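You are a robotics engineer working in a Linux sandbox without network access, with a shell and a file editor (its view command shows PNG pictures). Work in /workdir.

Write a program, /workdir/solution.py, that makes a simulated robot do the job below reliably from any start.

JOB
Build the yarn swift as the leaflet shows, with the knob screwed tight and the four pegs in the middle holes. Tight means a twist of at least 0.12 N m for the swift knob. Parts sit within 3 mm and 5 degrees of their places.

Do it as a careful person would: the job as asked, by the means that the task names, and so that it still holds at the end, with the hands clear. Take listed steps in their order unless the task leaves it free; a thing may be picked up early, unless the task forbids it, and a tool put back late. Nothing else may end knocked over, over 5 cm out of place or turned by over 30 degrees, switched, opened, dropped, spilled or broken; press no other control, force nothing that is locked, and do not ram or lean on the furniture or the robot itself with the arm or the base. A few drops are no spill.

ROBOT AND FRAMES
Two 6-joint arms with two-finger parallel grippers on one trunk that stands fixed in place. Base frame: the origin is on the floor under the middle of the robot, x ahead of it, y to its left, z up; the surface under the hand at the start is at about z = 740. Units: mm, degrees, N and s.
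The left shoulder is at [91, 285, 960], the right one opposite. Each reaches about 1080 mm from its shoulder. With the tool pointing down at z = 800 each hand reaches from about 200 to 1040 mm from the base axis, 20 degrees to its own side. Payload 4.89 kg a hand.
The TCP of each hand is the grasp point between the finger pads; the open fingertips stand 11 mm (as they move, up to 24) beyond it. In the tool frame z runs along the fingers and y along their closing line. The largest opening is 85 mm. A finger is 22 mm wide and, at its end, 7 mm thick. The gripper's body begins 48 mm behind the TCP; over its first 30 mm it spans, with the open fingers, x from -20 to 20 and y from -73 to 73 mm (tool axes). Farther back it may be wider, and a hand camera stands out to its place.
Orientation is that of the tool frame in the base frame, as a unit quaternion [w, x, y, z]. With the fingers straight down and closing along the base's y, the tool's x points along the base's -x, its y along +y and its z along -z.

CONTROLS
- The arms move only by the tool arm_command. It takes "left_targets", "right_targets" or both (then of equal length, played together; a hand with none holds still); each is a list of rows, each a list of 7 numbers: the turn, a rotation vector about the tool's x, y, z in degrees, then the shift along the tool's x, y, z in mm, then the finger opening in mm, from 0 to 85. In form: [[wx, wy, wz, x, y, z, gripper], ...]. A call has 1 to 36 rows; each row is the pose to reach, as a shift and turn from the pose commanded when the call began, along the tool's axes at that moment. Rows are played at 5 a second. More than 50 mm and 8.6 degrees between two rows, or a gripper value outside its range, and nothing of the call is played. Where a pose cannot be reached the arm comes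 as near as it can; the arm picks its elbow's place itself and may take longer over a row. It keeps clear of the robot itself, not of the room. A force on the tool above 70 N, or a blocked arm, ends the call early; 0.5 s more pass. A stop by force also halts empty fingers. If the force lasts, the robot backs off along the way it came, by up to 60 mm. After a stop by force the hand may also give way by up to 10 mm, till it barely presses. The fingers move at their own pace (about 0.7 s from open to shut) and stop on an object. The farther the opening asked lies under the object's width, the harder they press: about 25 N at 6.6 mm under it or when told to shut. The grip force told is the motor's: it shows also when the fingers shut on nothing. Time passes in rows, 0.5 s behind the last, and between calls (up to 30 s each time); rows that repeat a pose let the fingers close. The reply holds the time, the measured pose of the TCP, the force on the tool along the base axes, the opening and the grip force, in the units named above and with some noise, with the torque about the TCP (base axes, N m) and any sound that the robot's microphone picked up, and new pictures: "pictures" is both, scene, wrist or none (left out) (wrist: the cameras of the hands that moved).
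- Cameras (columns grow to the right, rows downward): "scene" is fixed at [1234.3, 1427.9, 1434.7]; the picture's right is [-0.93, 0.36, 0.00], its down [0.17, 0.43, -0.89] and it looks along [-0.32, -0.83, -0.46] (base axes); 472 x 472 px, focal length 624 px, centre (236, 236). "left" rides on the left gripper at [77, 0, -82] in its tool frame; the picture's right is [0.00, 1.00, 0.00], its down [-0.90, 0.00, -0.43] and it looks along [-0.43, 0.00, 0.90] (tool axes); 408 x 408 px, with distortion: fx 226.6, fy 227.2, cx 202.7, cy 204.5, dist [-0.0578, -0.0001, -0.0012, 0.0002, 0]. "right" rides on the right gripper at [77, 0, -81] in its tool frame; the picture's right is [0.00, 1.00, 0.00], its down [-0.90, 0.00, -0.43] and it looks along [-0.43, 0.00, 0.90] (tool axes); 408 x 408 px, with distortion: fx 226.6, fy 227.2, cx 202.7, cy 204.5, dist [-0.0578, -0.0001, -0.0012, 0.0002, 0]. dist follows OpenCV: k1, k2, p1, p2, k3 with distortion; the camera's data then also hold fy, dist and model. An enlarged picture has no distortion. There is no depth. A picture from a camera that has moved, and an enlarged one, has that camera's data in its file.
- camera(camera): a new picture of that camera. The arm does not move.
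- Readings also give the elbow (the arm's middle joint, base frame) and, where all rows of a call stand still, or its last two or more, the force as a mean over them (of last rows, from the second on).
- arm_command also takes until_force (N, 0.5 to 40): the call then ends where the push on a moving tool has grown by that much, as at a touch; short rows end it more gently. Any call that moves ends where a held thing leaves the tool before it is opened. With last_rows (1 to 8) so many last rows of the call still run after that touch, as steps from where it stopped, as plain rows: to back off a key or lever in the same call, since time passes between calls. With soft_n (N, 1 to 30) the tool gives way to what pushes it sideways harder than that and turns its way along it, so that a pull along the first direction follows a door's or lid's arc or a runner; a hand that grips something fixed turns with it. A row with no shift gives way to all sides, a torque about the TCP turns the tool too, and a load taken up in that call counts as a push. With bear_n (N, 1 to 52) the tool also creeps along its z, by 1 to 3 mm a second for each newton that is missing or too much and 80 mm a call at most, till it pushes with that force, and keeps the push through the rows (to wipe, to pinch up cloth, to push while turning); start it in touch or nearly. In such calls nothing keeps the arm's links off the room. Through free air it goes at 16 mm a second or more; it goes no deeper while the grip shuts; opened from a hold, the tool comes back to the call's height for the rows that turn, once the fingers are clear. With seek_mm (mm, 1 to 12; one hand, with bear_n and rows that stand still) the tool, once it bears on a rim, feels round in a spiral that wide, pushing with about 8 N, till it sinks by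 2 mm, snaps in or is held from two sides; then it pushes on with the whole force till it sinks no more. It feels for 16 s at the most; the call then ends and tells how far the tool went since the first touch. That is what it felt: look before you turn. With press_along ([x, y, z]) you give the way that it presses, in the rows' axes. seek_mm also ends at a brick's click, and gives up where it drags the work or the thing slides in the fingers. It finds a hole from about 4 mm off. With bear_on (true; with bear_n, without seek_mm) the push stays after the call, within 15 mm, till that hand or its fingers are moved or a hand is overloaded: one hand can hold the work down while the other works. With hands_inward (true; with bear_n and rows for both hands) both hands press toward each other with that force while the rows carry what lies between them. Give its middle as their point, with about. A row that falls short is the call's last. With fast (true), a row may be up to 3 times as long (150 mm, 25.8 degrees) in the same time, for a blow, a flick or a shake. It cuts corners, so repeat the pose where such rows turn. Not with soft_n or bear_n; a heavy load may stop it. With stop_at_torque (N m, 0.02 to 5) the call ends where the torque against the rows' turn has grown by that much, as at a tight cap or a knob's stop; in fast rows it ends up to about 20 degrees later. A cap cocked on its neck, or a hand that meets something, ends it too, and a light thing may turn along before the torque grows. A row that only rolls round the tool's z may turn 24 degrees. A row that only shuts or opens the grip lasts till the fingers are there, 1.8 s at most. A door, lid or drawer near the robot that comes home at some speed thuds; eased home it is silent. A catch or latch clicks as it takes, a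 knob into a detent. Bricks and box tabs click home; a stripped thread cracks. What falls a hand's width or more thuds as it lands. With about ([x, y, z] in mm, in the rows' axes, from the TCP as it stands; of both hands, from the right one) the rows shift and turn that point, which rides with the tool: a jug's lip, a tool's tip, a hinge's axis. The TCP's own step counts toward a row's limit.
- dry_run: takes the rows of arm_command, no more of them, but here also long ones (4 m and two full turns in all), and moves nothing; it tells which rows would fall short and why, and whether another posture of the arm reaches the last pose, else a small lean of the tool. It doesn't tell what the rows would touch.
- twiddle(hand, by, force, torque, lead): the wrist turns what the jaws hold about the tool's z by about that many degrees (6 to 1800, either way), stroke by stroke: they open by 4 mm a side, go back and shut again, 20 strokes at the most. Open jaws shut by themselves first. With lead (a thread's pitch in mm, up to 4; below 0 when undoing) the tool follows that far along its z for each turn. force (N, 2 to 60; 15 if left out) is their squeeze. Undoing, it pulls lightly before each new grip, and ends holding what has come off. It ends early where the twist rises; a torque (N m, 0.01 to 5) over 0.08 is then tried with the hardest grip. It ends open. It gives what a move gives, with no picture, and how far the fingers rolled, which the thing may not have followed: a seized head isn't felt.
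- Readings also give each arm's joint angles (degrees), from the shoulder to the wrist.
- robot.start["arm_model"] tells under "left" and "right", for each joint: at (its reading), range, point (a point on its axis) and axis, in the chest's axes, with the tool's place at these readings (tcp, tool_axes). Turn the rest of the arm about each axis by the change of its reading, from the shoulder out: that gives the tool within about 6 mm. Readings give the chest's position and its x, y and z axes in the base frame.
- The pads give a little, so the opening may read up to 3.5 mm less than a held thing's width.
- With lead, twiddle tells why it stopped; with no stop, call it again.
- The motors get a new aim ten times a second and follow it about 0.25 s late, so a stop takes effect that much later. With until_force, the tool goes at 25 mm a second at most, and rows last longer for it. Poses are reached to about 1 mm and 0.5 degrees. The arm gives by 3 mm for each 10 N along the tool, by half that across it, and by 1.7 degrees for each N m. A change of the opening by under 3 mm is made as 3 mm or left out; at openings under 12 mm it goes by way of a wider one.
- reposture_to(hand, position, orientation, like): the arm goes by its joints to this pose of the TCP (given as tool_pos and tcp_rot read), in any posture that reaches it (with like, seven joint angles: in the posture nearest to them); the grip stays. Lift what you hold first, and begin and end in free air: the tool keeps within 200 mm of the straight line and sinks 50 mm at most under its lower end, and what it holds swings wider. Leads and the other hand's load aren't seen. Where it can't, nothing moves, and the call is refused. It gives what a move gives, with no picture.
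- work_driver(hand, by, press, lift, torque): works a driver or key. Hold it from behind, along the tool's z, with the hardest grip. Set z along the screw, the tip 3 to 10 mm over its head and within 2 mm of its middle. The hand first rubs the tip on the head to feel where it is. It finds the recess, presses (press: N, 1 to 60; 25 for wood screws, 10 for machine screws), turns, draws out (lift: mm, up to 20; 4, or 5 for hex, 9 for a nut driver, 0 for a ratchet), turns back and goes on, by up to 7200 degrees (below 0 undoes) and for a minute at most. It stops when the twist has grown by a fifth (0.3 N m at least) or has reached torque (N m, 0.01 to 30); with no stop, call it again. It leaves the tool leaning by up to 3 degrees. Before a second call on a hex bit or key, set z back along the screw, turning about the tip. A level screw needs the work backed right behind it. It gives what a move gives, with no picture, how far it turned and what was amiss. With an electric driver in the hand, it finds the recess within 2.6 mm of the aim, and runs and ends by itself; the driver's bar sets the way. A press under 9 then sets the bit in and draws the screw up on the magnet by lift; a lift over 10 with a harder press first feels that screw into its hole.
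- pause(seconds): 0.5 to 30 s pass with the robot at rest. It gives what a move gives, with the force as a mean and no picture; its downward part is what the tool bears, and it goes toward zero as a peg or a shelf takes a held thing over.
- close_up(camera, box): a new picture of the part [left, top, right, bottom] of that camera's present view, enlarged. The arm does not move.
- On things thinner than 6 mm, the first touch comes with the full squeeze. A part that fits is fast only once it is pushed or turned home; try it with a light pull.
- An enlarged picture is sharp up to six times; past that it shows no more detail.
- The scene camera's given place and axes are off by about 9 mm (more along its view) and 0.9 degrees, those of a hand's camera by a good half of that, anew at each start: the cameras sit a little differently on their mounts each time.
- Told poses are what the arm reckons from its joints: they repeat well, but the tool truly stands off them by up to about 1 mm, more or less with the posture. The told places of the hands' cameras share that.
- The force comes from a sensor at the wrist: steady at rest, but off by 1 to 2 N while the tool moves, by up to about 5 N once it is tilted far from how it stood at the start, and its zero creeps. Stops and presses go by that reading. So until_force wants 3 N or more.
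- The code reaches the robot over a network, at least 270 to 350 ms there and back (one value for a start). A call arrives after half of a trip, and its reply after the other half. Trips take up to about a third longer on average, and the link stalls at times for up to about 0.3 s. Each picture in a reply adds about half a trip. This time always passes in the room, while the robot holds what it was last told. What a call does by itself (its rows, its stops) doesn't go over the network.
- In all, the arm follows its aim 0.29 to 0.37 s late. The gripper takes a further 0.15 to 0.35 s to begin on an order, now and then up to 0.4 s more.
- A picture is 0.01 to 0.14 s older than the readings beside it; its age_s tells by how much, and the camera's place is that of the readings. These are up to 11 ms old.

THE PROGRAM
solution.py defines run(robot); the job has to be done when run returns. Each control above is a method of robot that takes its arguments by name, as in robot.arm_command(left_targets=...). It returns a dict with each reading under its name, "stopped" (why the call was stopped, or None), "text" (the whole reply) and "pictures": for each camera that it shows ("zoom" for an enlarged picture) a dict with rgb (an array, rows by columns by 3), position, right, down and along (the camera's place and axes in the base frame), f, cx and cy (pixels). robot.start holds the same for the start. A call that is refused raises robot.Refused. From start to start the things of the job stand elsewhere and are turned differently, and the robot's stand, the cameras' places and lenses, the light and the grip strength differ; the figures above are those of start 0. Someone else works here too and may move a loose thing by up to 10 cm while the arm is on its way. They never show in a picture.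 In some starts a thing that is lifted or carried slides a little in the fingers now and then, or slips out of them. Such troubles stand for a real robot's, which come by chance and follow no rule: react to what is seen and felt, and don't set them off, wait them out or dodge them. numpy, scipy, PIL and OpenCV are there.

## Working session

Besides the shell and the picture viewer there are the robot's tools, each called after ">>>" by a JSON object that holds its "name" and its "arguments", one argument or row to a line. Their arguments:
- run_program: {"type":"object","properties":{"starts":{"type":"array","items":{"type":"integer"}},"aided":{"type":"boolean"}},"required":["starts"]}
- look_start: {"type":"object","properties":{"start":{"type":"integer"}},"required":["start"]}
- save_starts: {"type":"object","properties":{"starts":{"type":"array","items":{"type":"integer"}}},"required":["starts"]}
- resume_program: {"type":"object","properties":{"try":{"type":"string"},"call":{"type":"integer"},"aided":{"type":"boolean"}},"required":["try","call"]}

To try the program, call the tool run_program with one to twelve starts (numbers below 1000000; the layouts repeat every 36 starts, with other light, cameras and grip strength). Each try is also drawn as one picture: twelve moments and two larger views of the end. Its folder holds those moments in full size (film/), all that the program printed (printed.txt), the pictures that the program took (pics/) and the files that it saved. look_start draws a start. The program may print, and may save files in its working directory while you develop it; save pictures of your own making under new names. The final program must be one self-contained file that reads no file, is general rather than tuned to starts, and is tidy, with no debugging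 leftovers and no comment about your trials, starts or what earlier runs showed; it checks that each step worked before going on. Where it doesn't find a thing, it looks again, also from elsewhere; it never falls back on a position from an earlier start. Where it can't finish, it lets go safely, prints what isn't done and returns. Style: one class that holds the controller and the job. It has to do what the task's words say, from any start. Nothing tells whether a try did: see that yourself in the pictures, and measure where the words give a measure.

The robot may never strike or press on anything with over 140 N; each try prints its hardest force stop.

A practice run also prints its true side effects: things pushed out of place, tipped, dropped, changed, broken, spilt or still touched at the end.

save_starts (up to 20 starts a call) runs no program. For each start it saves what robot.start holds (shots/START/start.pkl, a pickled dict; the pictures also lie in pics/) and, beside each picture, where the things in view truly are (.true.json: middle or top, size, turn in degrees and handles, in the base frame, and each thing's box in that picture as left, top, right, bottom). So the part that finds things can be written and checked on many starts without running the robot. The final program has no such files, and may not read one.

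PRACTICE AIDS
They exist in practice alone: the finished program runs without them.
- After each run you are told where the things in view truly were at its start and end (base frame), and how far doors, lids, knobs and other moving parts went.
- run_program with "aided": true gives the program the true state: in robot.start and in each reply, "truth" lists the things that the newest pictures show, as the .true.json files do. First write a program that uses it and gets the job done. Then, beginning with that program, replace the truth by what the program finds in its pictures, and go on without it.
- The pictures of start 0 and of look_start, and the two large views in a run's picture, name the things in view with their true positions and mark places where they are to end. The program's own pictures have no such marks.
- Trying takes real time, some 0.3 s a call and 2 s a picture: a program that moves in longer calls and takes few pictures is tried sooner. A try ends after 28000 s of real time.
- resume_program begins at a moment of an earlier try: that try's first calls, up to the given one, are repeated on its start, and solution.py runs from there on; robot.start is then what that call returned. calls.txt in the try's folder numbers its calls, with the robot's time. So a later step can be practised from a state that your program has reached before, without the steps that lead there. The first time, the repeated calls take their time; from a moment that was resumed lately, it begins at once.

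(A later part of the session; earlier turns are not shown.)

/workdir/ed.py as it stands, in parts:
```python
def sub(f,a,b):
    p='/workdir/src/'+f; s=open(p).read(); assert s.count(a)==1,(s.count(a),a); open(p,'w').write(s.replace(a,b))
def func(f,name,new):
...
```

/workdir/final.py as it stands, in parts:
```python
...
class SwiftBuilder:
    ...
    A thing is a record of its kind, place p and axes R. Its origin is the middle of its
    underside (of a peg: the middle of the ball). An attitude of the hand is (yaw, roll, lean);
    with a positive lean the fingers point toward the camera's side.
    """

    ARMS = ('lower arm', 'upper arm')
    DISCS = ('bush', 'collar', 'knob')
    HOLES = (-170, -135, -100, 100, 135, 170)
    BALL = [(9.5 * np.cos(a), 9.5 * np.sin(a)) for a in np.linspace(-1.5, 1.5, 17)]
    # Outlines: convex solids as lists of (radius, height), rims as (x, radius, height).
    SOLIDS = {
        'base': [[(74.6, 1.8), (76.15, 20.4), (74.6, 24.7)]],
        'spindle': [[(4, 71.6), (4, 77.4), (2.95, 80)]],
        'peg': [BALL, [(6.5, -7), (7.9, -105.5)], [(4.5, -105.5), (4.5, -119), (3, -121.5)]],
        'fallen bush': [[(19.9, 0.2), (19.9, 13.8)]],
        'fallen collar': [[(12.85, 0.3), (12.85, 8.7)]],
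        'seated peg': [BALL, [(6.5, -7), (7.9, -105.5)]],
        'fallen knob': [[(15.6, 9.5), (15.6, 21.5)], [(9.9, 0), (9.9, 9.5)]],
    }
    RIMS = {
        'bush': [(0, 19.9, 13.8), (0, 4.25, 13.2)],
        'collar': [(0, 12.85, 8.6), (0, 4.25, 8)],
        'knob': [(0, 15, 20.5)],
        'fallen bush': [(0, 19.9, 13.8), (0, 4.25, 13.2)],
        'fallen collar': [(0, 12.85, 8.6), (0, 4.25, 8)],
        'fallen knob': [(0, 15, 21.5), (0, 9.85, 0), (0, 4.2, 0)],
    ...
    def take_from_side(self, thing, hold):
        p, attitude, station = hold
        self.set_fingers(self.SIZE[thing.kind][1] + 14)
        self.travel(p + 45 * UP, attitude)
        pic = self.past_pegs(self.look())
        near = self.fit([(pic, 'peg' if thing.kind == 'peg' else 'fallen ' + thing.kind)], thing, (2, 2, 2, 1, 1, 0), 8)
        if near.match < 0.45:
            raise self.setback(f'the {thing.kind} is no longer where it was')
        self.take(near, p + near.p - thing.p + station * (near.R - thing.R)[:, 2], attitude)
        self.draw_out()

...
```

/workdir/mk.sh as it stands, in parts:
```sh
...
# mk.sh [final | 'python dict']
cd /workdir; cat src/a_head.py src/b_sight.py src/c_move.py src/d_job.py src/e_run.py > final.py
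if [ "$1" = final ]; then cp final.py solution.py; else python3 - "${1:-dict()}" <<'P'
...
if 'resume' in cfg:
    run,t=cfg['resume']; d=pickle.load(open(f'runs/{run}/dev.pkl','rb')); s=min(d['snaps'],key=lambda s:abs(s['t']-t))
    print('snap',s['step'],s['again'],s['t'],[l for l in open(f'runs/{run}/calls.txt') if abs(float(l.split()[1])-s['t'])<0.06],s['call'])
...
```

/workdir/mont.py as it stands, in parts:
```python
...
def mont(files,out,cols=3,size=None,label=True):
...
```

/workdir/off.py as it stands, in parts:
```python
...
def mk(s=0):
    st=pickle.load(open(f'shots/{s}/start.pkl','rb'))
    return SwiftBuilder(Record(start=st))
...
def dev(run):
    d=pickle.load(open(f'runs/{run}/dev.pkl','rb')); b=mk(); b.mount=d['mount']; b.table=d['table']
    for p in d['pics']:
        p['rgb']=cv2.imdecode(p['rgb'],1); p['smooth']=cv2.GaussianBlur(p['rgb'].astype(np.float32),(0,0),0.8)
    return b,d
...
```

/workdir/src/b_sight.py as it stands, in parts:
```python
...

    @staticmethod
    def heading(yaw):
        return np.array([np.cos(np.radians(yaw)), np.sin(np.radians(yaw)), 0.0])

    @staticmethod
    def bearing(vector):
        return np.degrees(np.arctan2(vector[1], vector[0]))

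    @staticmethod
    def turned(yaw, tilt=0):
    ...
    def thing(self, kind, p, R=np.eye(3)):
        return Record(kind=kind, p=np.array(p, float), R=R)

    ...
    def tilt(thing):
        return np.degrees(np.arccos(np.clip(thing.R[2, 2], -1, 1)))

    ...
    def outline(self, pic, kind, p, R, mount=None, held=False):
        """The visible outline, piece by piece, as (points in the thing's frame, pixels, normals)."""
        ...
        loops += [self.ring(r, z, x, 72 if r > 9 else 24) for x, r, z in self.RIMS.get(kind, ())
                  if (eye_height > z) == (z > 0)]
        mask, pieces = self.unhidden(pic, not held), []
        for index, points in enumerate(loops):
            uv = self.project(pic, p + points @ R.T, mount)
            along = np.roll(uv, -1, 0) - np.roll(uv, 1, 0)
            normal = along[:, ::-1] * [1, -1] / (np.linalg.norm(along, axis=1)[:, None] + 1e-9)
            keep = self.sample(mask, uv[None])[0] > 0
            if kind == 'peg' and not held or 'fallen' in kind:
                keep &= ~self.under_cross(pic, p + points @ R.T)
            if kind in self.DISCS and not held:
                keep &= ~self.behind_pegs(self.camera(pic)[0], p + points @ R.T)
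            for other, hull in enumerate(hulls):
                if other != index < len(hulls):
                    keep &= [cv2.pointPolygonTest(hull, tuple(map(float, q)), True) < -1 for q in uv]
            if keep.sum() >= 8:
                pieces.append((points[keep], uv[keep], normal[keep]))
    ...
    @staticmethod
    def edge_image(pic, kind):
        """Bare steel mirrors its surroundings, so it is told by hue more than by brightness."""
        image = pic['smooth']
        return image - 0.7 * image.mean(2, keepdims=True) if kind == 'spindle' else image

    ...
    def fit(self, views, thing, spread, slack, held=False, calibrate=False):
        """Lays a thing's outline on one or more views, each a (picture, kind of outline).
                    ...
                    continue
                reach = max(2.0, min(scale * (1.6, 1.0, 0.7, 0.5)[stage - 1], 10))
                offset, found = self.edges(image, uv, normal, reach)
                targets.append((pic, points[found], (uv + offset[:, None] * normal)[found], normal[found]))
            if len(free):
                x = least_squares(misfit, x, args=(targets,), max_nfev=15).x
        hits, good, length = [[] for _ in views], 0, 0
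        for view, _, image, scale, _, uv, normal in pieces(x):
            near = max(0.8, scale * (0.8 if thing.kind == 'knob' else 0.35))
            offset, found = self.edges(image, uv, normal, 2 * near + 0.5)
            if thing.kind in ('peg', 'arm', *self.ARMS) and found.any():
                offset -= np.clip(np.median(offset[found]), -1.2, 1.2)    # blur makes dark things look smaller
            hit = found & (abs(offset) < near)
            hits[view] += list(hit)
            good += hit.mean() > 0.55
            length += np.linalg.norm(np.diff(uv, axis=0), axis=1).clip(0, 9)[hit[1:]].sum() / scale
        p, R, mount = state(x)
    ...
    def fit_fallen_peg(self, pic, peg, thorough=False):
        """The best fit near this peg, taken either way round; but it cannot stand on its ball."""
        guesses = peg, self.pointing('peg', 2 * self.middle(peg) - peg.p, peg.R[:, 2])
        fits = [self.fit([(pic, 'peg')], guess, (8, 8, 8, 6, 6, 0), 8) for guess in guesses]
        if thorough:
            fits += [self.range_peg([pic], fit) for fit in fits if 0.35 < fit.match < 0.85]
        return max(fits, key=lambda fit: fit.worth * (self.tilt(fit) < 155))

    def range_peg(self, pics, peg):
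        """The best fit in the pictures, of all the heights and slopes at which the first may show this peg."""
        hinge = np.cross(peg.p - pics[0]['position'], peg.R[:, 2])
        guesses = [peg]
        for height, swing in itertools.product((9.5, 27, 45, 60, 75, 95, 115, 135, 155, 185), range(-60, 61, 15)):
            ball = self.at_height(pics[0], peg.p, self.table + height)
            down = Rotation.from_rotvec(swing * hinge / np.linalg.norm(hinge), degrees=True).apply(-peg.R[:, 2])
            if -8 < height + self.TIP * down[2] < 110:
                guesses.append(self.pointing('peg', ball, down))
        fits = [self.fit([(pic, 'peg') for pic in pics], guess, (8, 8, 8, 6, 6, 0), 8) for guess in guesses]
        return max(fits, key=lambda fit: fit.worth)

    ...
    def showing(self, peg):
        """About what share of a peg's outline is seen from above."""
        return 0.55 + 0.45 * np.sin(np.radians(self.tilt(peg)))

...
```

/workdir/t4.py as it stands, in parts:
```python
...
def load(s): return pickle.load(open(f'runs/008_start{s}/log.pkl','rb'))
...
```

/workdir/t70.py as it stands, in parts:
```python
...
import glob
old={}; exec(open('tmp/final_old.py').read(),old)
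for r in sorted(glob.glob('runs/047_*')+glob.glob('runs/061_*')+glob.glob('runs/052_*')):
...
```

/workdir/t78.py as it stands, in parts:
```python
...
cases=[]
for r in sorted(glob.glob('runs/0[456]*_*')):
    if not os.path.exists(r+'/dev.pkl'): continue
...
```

View /workdir/tmp/m.png

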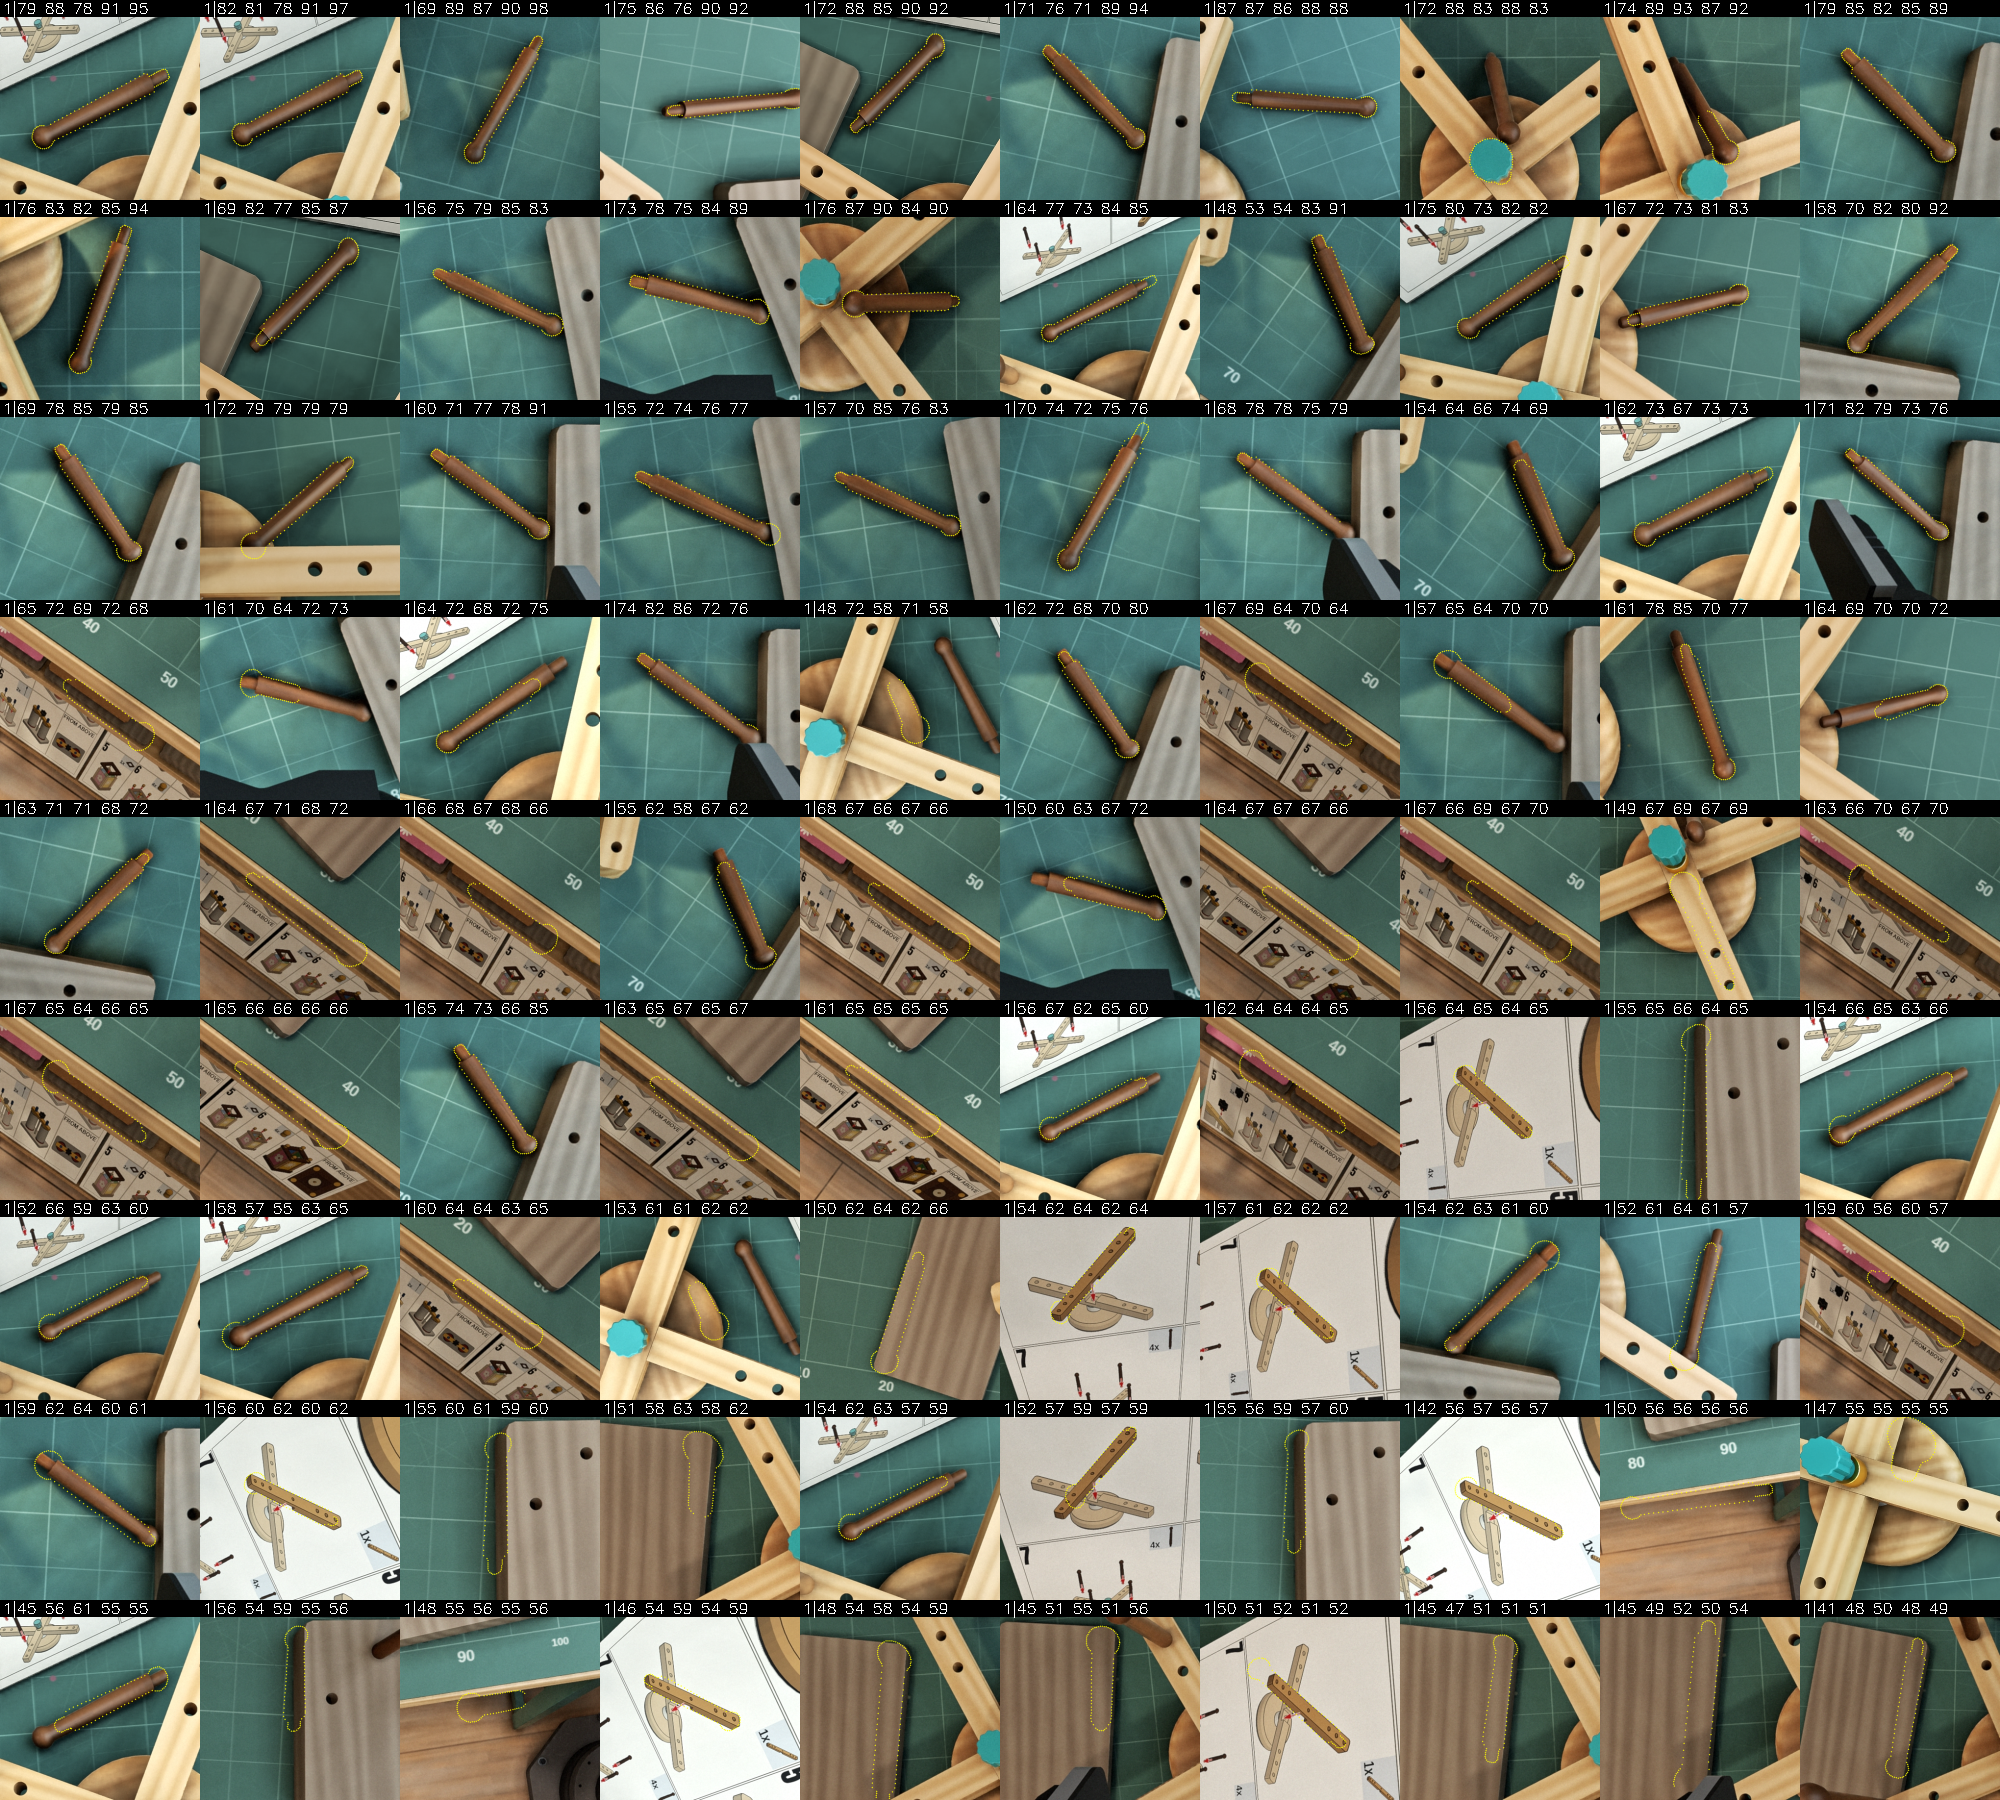

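View /workdir/tmp/m2.png

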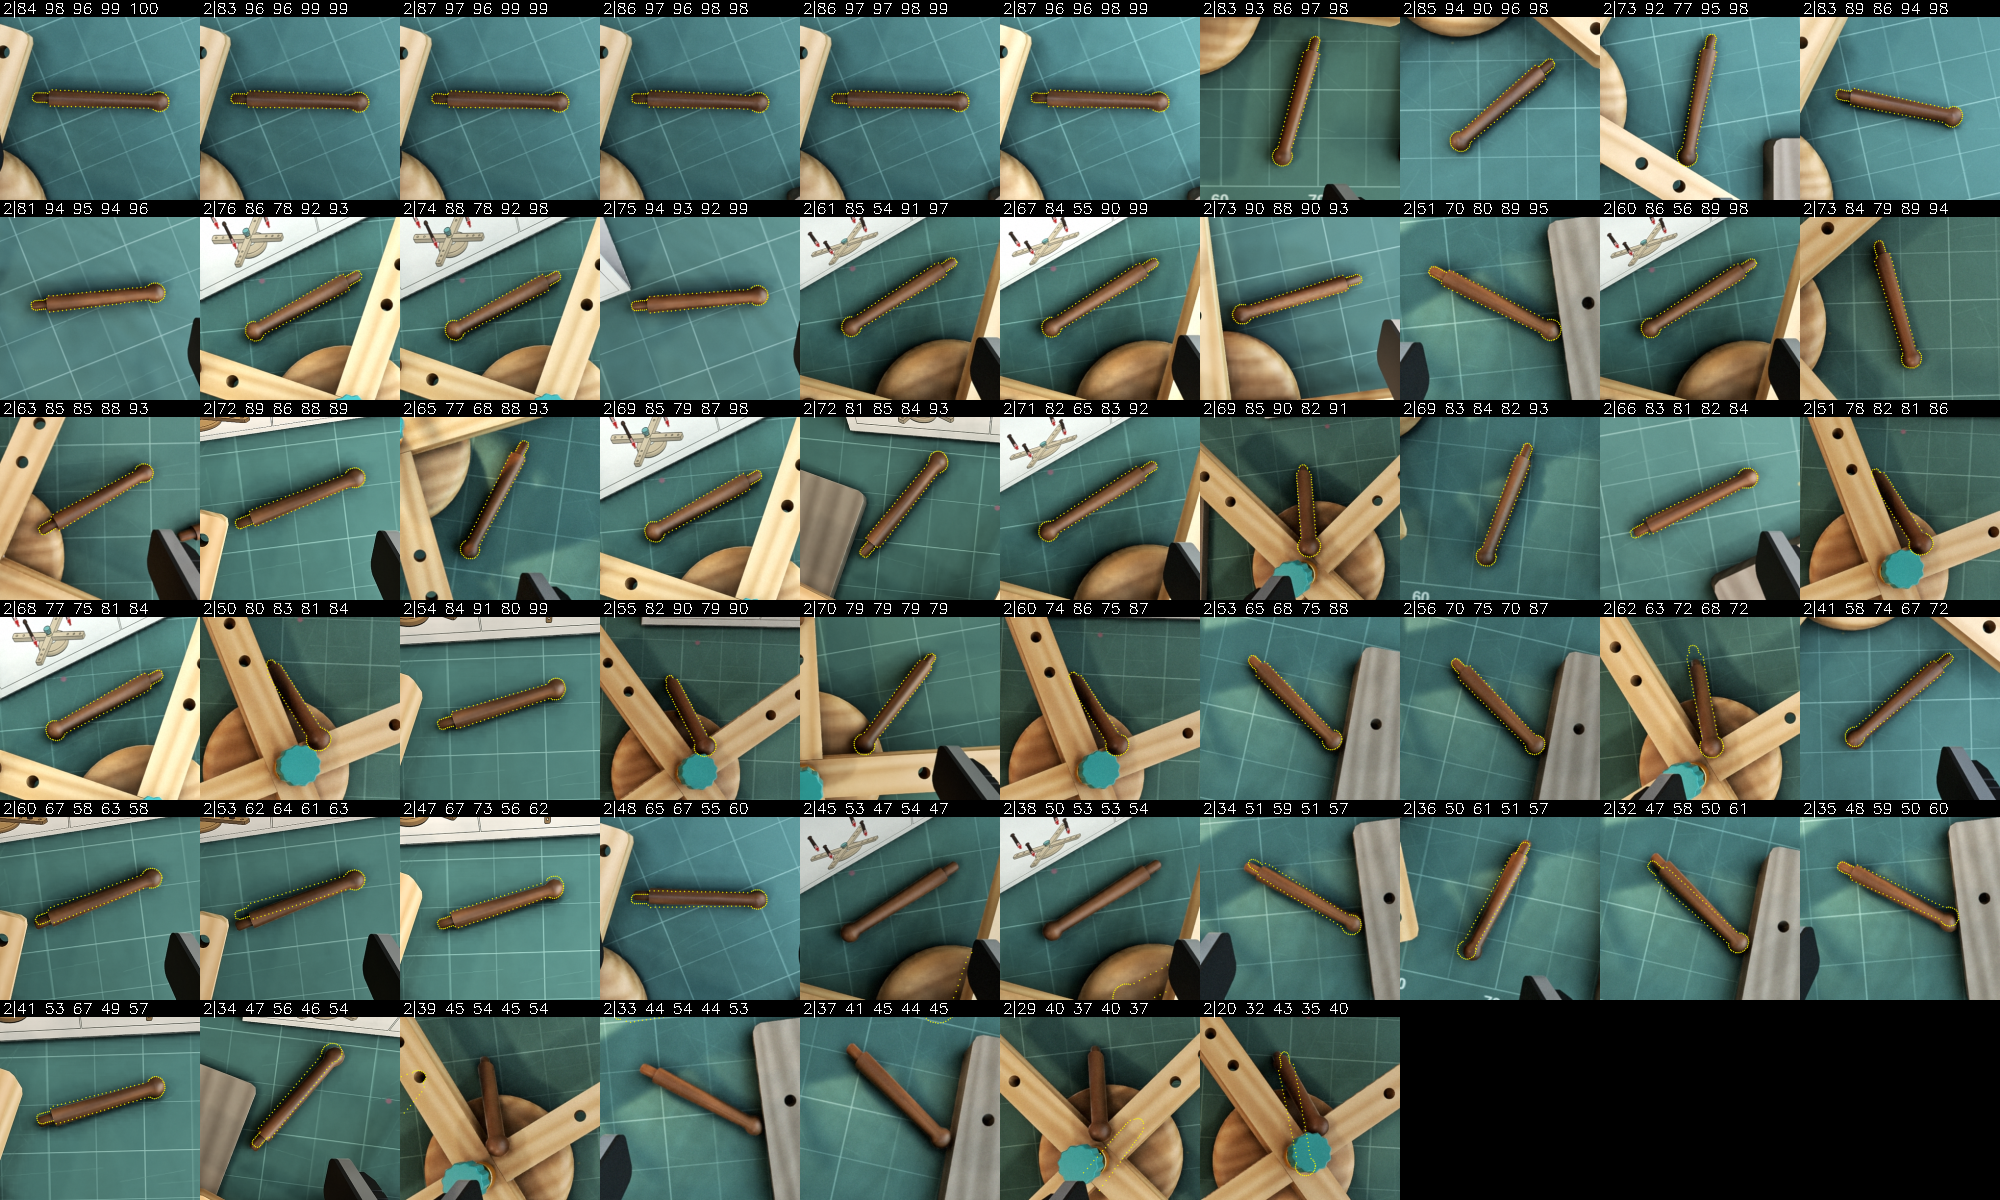

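```bash
cd /workdir && export OMP_NUM_THREADS=1 OPENBLAS_NUM_THREADS=1 && cp final.py tmp/final_old.py && grep -n "'peg')\|'peg' if\|== 'peg' and" src/*.py | grep -v "^src/z_" | cut -c1-190 && python3 - <<'P'
from ed import *
sub('a_head.py','''        'peg': [BALL, [(6.5, -7), (7.9, -105.5)], [(4.5, -105.5), (4.5, -119), (3, -121.5)]],
        'fallen bush': [[(19.9, 0.2), (19.9, 13.8)]],
        'fallen collar': [[(12.85, 0.3), (12.85, 8.7)]],
        'seated peg': [BALL, [(6.5, -7), (7.9, -105.5)]],
''','''        'peg': PEG,
        'seated peg': PEG[:2],
        'fallen peg': PEG,
        'fallen bush': [[(19.9, 0.2), (19.9, 13.8)]],
        'fallen collar': [[(12.85, 0.3), (12.85, 8.7)]],
''')
sub('a_head.py','''    BALL = [(9.5 * np.cos(a), 9.5 * np.sin(a)) for a in np.linspace(-1.5, 1.5, 17)]
    # Outlines: convex solids as lists of (radius, height), rims as (x, radius, height).
''','''    # Outlines: convex solids as lists of (radius, height), rims as (x, radius, height).
    PEG = [[(9.5 * np.cos(a), 9.5 * np.sin(a)) for a in np.linspace(-1.5, 1.5, 17)],
           [(6.5, -7), (7.9, -105.5)], [(4.5, -105.5), (4.5, -119), (3, -121.5)]]
''')
sub('b_sight.py',"if kind == 'peg' and not held or 'fallen' in kind:","if 'fallen' in kind:")
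func('b_sight.py','edge_image','''    @staticmethod
    def edge_image(pic, kind):
        """Hue tells more than brightness for steel, which mirrors, and for a peg that lies in its own shadow."""
        image = pic['smooth']
        if kind == 'fallen peg':
            r, g, _ = np.moveaxis(image, 2, 0)
            return np.dstack([image, 200 * (r - g) / (r + g + 20)])
        return image - 0.7 * image.mean(2, keepdims=True) if kind == 'spindle' else image
''')
sub('b_sight.py',"near = max(0.8, scale * (0.8 if thing.kind == 'knob' else 0.35))",
 "near = max(0.8, scale * (1 if views[view][1] == 'fallen peg' else 0.8 if thing.kind == 'knob' else 0.35))")
sub('b_sight.py',"fits = [self.fit([(pic, 'peg')], guess, (8, 8, 8, 6, 6, 0), 8) for guess in guesses]","fits = [self.fit([(pic, 'fallen peg')], guess, (8, 8, 8, 6, 6, 0), 8) for guess in guesses]")
sub('b_sight.py',"fits = [self.fit([(pic, 'peg') for pic in pics], guess, (8, 8, 8, 6, 6, 0), 8) for guess in guesses]","fits = [self.fit([(pic, 'fallen peg') for pic in pics], guess, (8, 8, 8, 6, 6, 0), 8) for guess in guesses]")
sub('d_job.py',"near = self.fit([(pic, 'peg' if thing.kind == 'peg' else 'fallen ' + thing.kind)], thing, (2, 2, 2, 1, 1, 0), 8)","near = self.fit([(pic, 'fallen ' + thing.kind)], thing, (2, 2, 2, 1, 1, 0), 8)")
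sub('b_sight.py',"if 0.35 < fit.match < 0.85]","if 0.4 < fit.match < 0.93]")
P
grep -n "staticmethod" -A1 src/b_sight.py | grep -B1 -A0 "edge_image"; grep -c BALL src/*.py; ./mk.sh
cat > t82.py <<'P'
from off import *
import glob,os,sys
old={}; exec(open('tmp/final_old.py').read(),old)
out=[]
for r in sorted(glob.glob('runs/0[456]*_*')):
    if not os.path.exists(r+'/dev.pkl'): continue
    d=pickle.load(open(r+'/dev.pkl','rb')); first={}
    for i,f in enumerate(d['fits']):
        if f['views'][0][1]=='peg' and not f['kw'].get('held'): first.setdefault(tuple(v[0] for v in f['views']),f)
    pairs=[k for k in first if len(k)==2][:7]
    if not pairs: continue
    b=mk(); b.table=d['table']; memo={}
    for k in pairs:
        pics=[dict(d['pics'][i],rgb=cv2.imdecode(d['pics'][i]['rgb'],1)) for i in k]
        for p in pics: p['smooth']=cv2.GaussianBlur(p['rgb'].astype(np.float32),(0,0),0.8)
        f=first[k[:1]]; b.mount=f['mount']
        s=max((s for s in d['snaps'] if s['t']<=pics[0]['t']),key=lambda s:s['t'],default=None)
        if s: b.built=s['state']['built']
        if k[0] not in memo: memo[k[0]]=b.fit_fallen_peg(pics[0],f['thing'],thorough=True)
        one=memo[k[0]]; two=b.range_peg(pics,one)
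        om=max(g['match'] for g in d['fits'] if tuple(v[0] for v in g['views'])==k)
        im=pics[-1]['rgb'].copy()
        for _,uv,_ in b.outline(pics[-1],'peg',two.p,two.R):
            for q in uv[::2]: cv2.circle(im,tuple(q.round().astype(int)),1,(255,255,0),-1)
        im=cv2.resize(im,(200,200),interpolation=cv2.INTER_AREA); cv2.rectangle(im,(0,0),(200,16),(0,0,0),-1)
        cv2.putText(im,'o%02d %02d %02d %3d z%d t%d'%(100*om,100*one.match,100*two.match,two.worth/b.showing(two),two.p[2]-b.table,b.tilt(two)),(2,13),0,0.43,(255,255,255),1)
        out.append((two.match,im))
pickle.dump(out,open('tmp/t82.pkl','wb'))
mont([o[1] for o in sorted(out,key=lambda o:-o[0])],'tmp/m.png',9); print(len(out))
P
timeout 570 python3 t82.py
```

```text
src/b_sight.py:187:            if kind == 'peg' and not held or 'fallen' in kind:
src/b_sight.py:453:        fits = [self.fit([(pic, 'peg')], guess, (8, 8, 8, 6, 6, 0), 8) for guess in guesses]
src/b_sight.py:467:        fits = [self.fit([(pic, 'peg') for pic in pics], guess, (8, 8, 8, 6, 6, 0), 8) for guess in guesses]
src/d_job.py:825:        for pic in self.overviews(self.loose.pop('peg'), 330):
src/d_job.py:868:        near = self.fit([(pic, 'peg' if thing.kind == 'peg' else 'fallen ' + thing.kind)], thing, (2, 2, 2, 1, 1, 0), 8)
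src/d_job.py:1069:            return self.fit([(pic, 'peg')], guess, (0.5, 0.3, 2, 2, 2, 0), 0, held=True)
src/d_job.py:1106:                peg = self.fit([(pic, 'peg'), (close, 'peg')], self.in_hand(), (0, 0, 2, 2, 3, 0), 5, held=True)
200:    @staticmethod
201-    def edge_image(pic, kind):
src/a_head.py:0
src/b_sight.py:0
src/c_move.py:0
src/d_job.py:0
src/e_run.py:0
src/z_dev.py:0
2218 final.py
45
```

```bash
cd /workdir; ls; wc -l src/*.py; cat t82.py
```

```text
__pycache__
ctx.sh
e1.py
e2.py
e3.py
e4.py
e5.py
e6.py
e7.py
e8.py
ed.py
eng.py
exp.py
final.py
kin.py
lg.sh
lib0.py
lib1.py
mk.sh
mont.py
off.py
p1.py
p10.py
p11.py
p12.py
p13.py
p14.py
p2.py
p3.py
p4.py
p5.py
p6.py
p7.py
p8.py
p9.py
pics
runs
shots
solution.py
src
src_v1
src_v2
src_v3
src_v4
src_v5
src_v6
src_v7
src_v8
start0
t1.py
t10.py
t11.py
t12.py
t13.py
t14.py
t15.py
t16.py
t17.py
t18.py
t19.py
t2.py
t20.py
t21.py
t22.py
t23.py
t24.py
t25.py
t26.py
t27.py
t28.py
t29.py
t3.py
t30.py
t31.py
t32.py
t33.py
t34.py
t35.py
t36.py
t37.py
t38.py
t39.py
t4.py
t40.py
t41.py
t42.py
t43.py
t44.py
t45.py
t46.py
t47.py
t48.py
t49.py
t5.py
t50.py
t51.py
t52.py
t53.py
t6.py
t60.py
t61.py
t62.py
t63.py
t64.py
t65.py
t66.py
t67.py
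t68.py
t69.py
t7.py
t70.py
t71.py
t72.py
t73.py
t74.py
t75.py
t76.py
t77.py
t78.py
t79.py
t8.py
t80.py
t81.py
t82.py
t9.py
tmp
unused.py
v.py
vis0.py
    80 src/a_head.py
   609 src/b_sight.py
   307 src/c_move.py
  1218 src/d_job.py
     4 src/e_run.py
   107 src/z_dev.py
  2325 total
from off import *
import glob,os,sys
old={}; exec(open('tmp/final_old.py').read(),old)
out=[]
for r in sorted(glob.glob('runs/0[456]*_*')):
    if not os.path.exists(r+'/dev.pkl'): continue
    d=pickle.load(open(r+'/dev.pkl','rb')); first={}
    for i,f in enumerate(d['fits']):
        if f['views'][0][1]=='peg' and not f['kw'].get('held'): first.setdefault(tuple(v[0] for v in f['views']),f)
    pairs=[k for k in first if len(k)==2][:7]
    if not pairs: continue
    b=mk(); b.table=d['table']; memo={}
    for k in pairs:
        pics=[dict(d['pics'][i],rgb=cv2.imdecode(d['pics'][i]['rgb'],1)) for i in k]
        for p in pics: p['smooth']=cv2.GaussianBlur(p['rgb'].astype(np.float32),(0,0),0.8)
        f=first[k[:1]]; b.mount=f['mount']
        s=max((s for s in d['snaps'] if s['t']<=pics[0]['t']),key=lambda s:s['t'],default=None)
        if s: b.built=s['state']['built']
        if k[0] not in memo: memo[k[0]]=b.fit_fallen_peg(pics[0],f['thing'],thorough=True)
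        one=memo[k[0]]; two=b.range_peg(pics,one)
        om=max(g['match'] for g in d['fits'] if tuple(v[0] for v in g['views'])==k)
        im=pics[-1]['rgb'].copy()
        for _,uv,_ in b.outline(pics[-1],'peg',two.p,two.R):
            for q in uv[::2]: cv2.circle(im,tuple(q.round().astype(int)),1,(255,255,0),-1)
        im=cv2.resize(im,(200,200),interpolation=cv2.INTER_AREA); cv2.rectangle(im,(0,0),(200,16),(0,0,0),-1)
        cv2.putText(im,'o%02d %02d %02d %3d z%d t%d'%(100*om,100*one.match,100*two.match,two.worth/b.showing(two),two.p[2]-b.table,b.tilt(two)),(2,13),0,0.43,(255,255,255),1)
        out.append((two.match,im))
pickle.dump(out,open('tmp/t82.pkl','wb'))
mont([o[1] for o in sorted(out,key=lambda o:-o[0])],'tmp/m.png',9); print(len(out))
```

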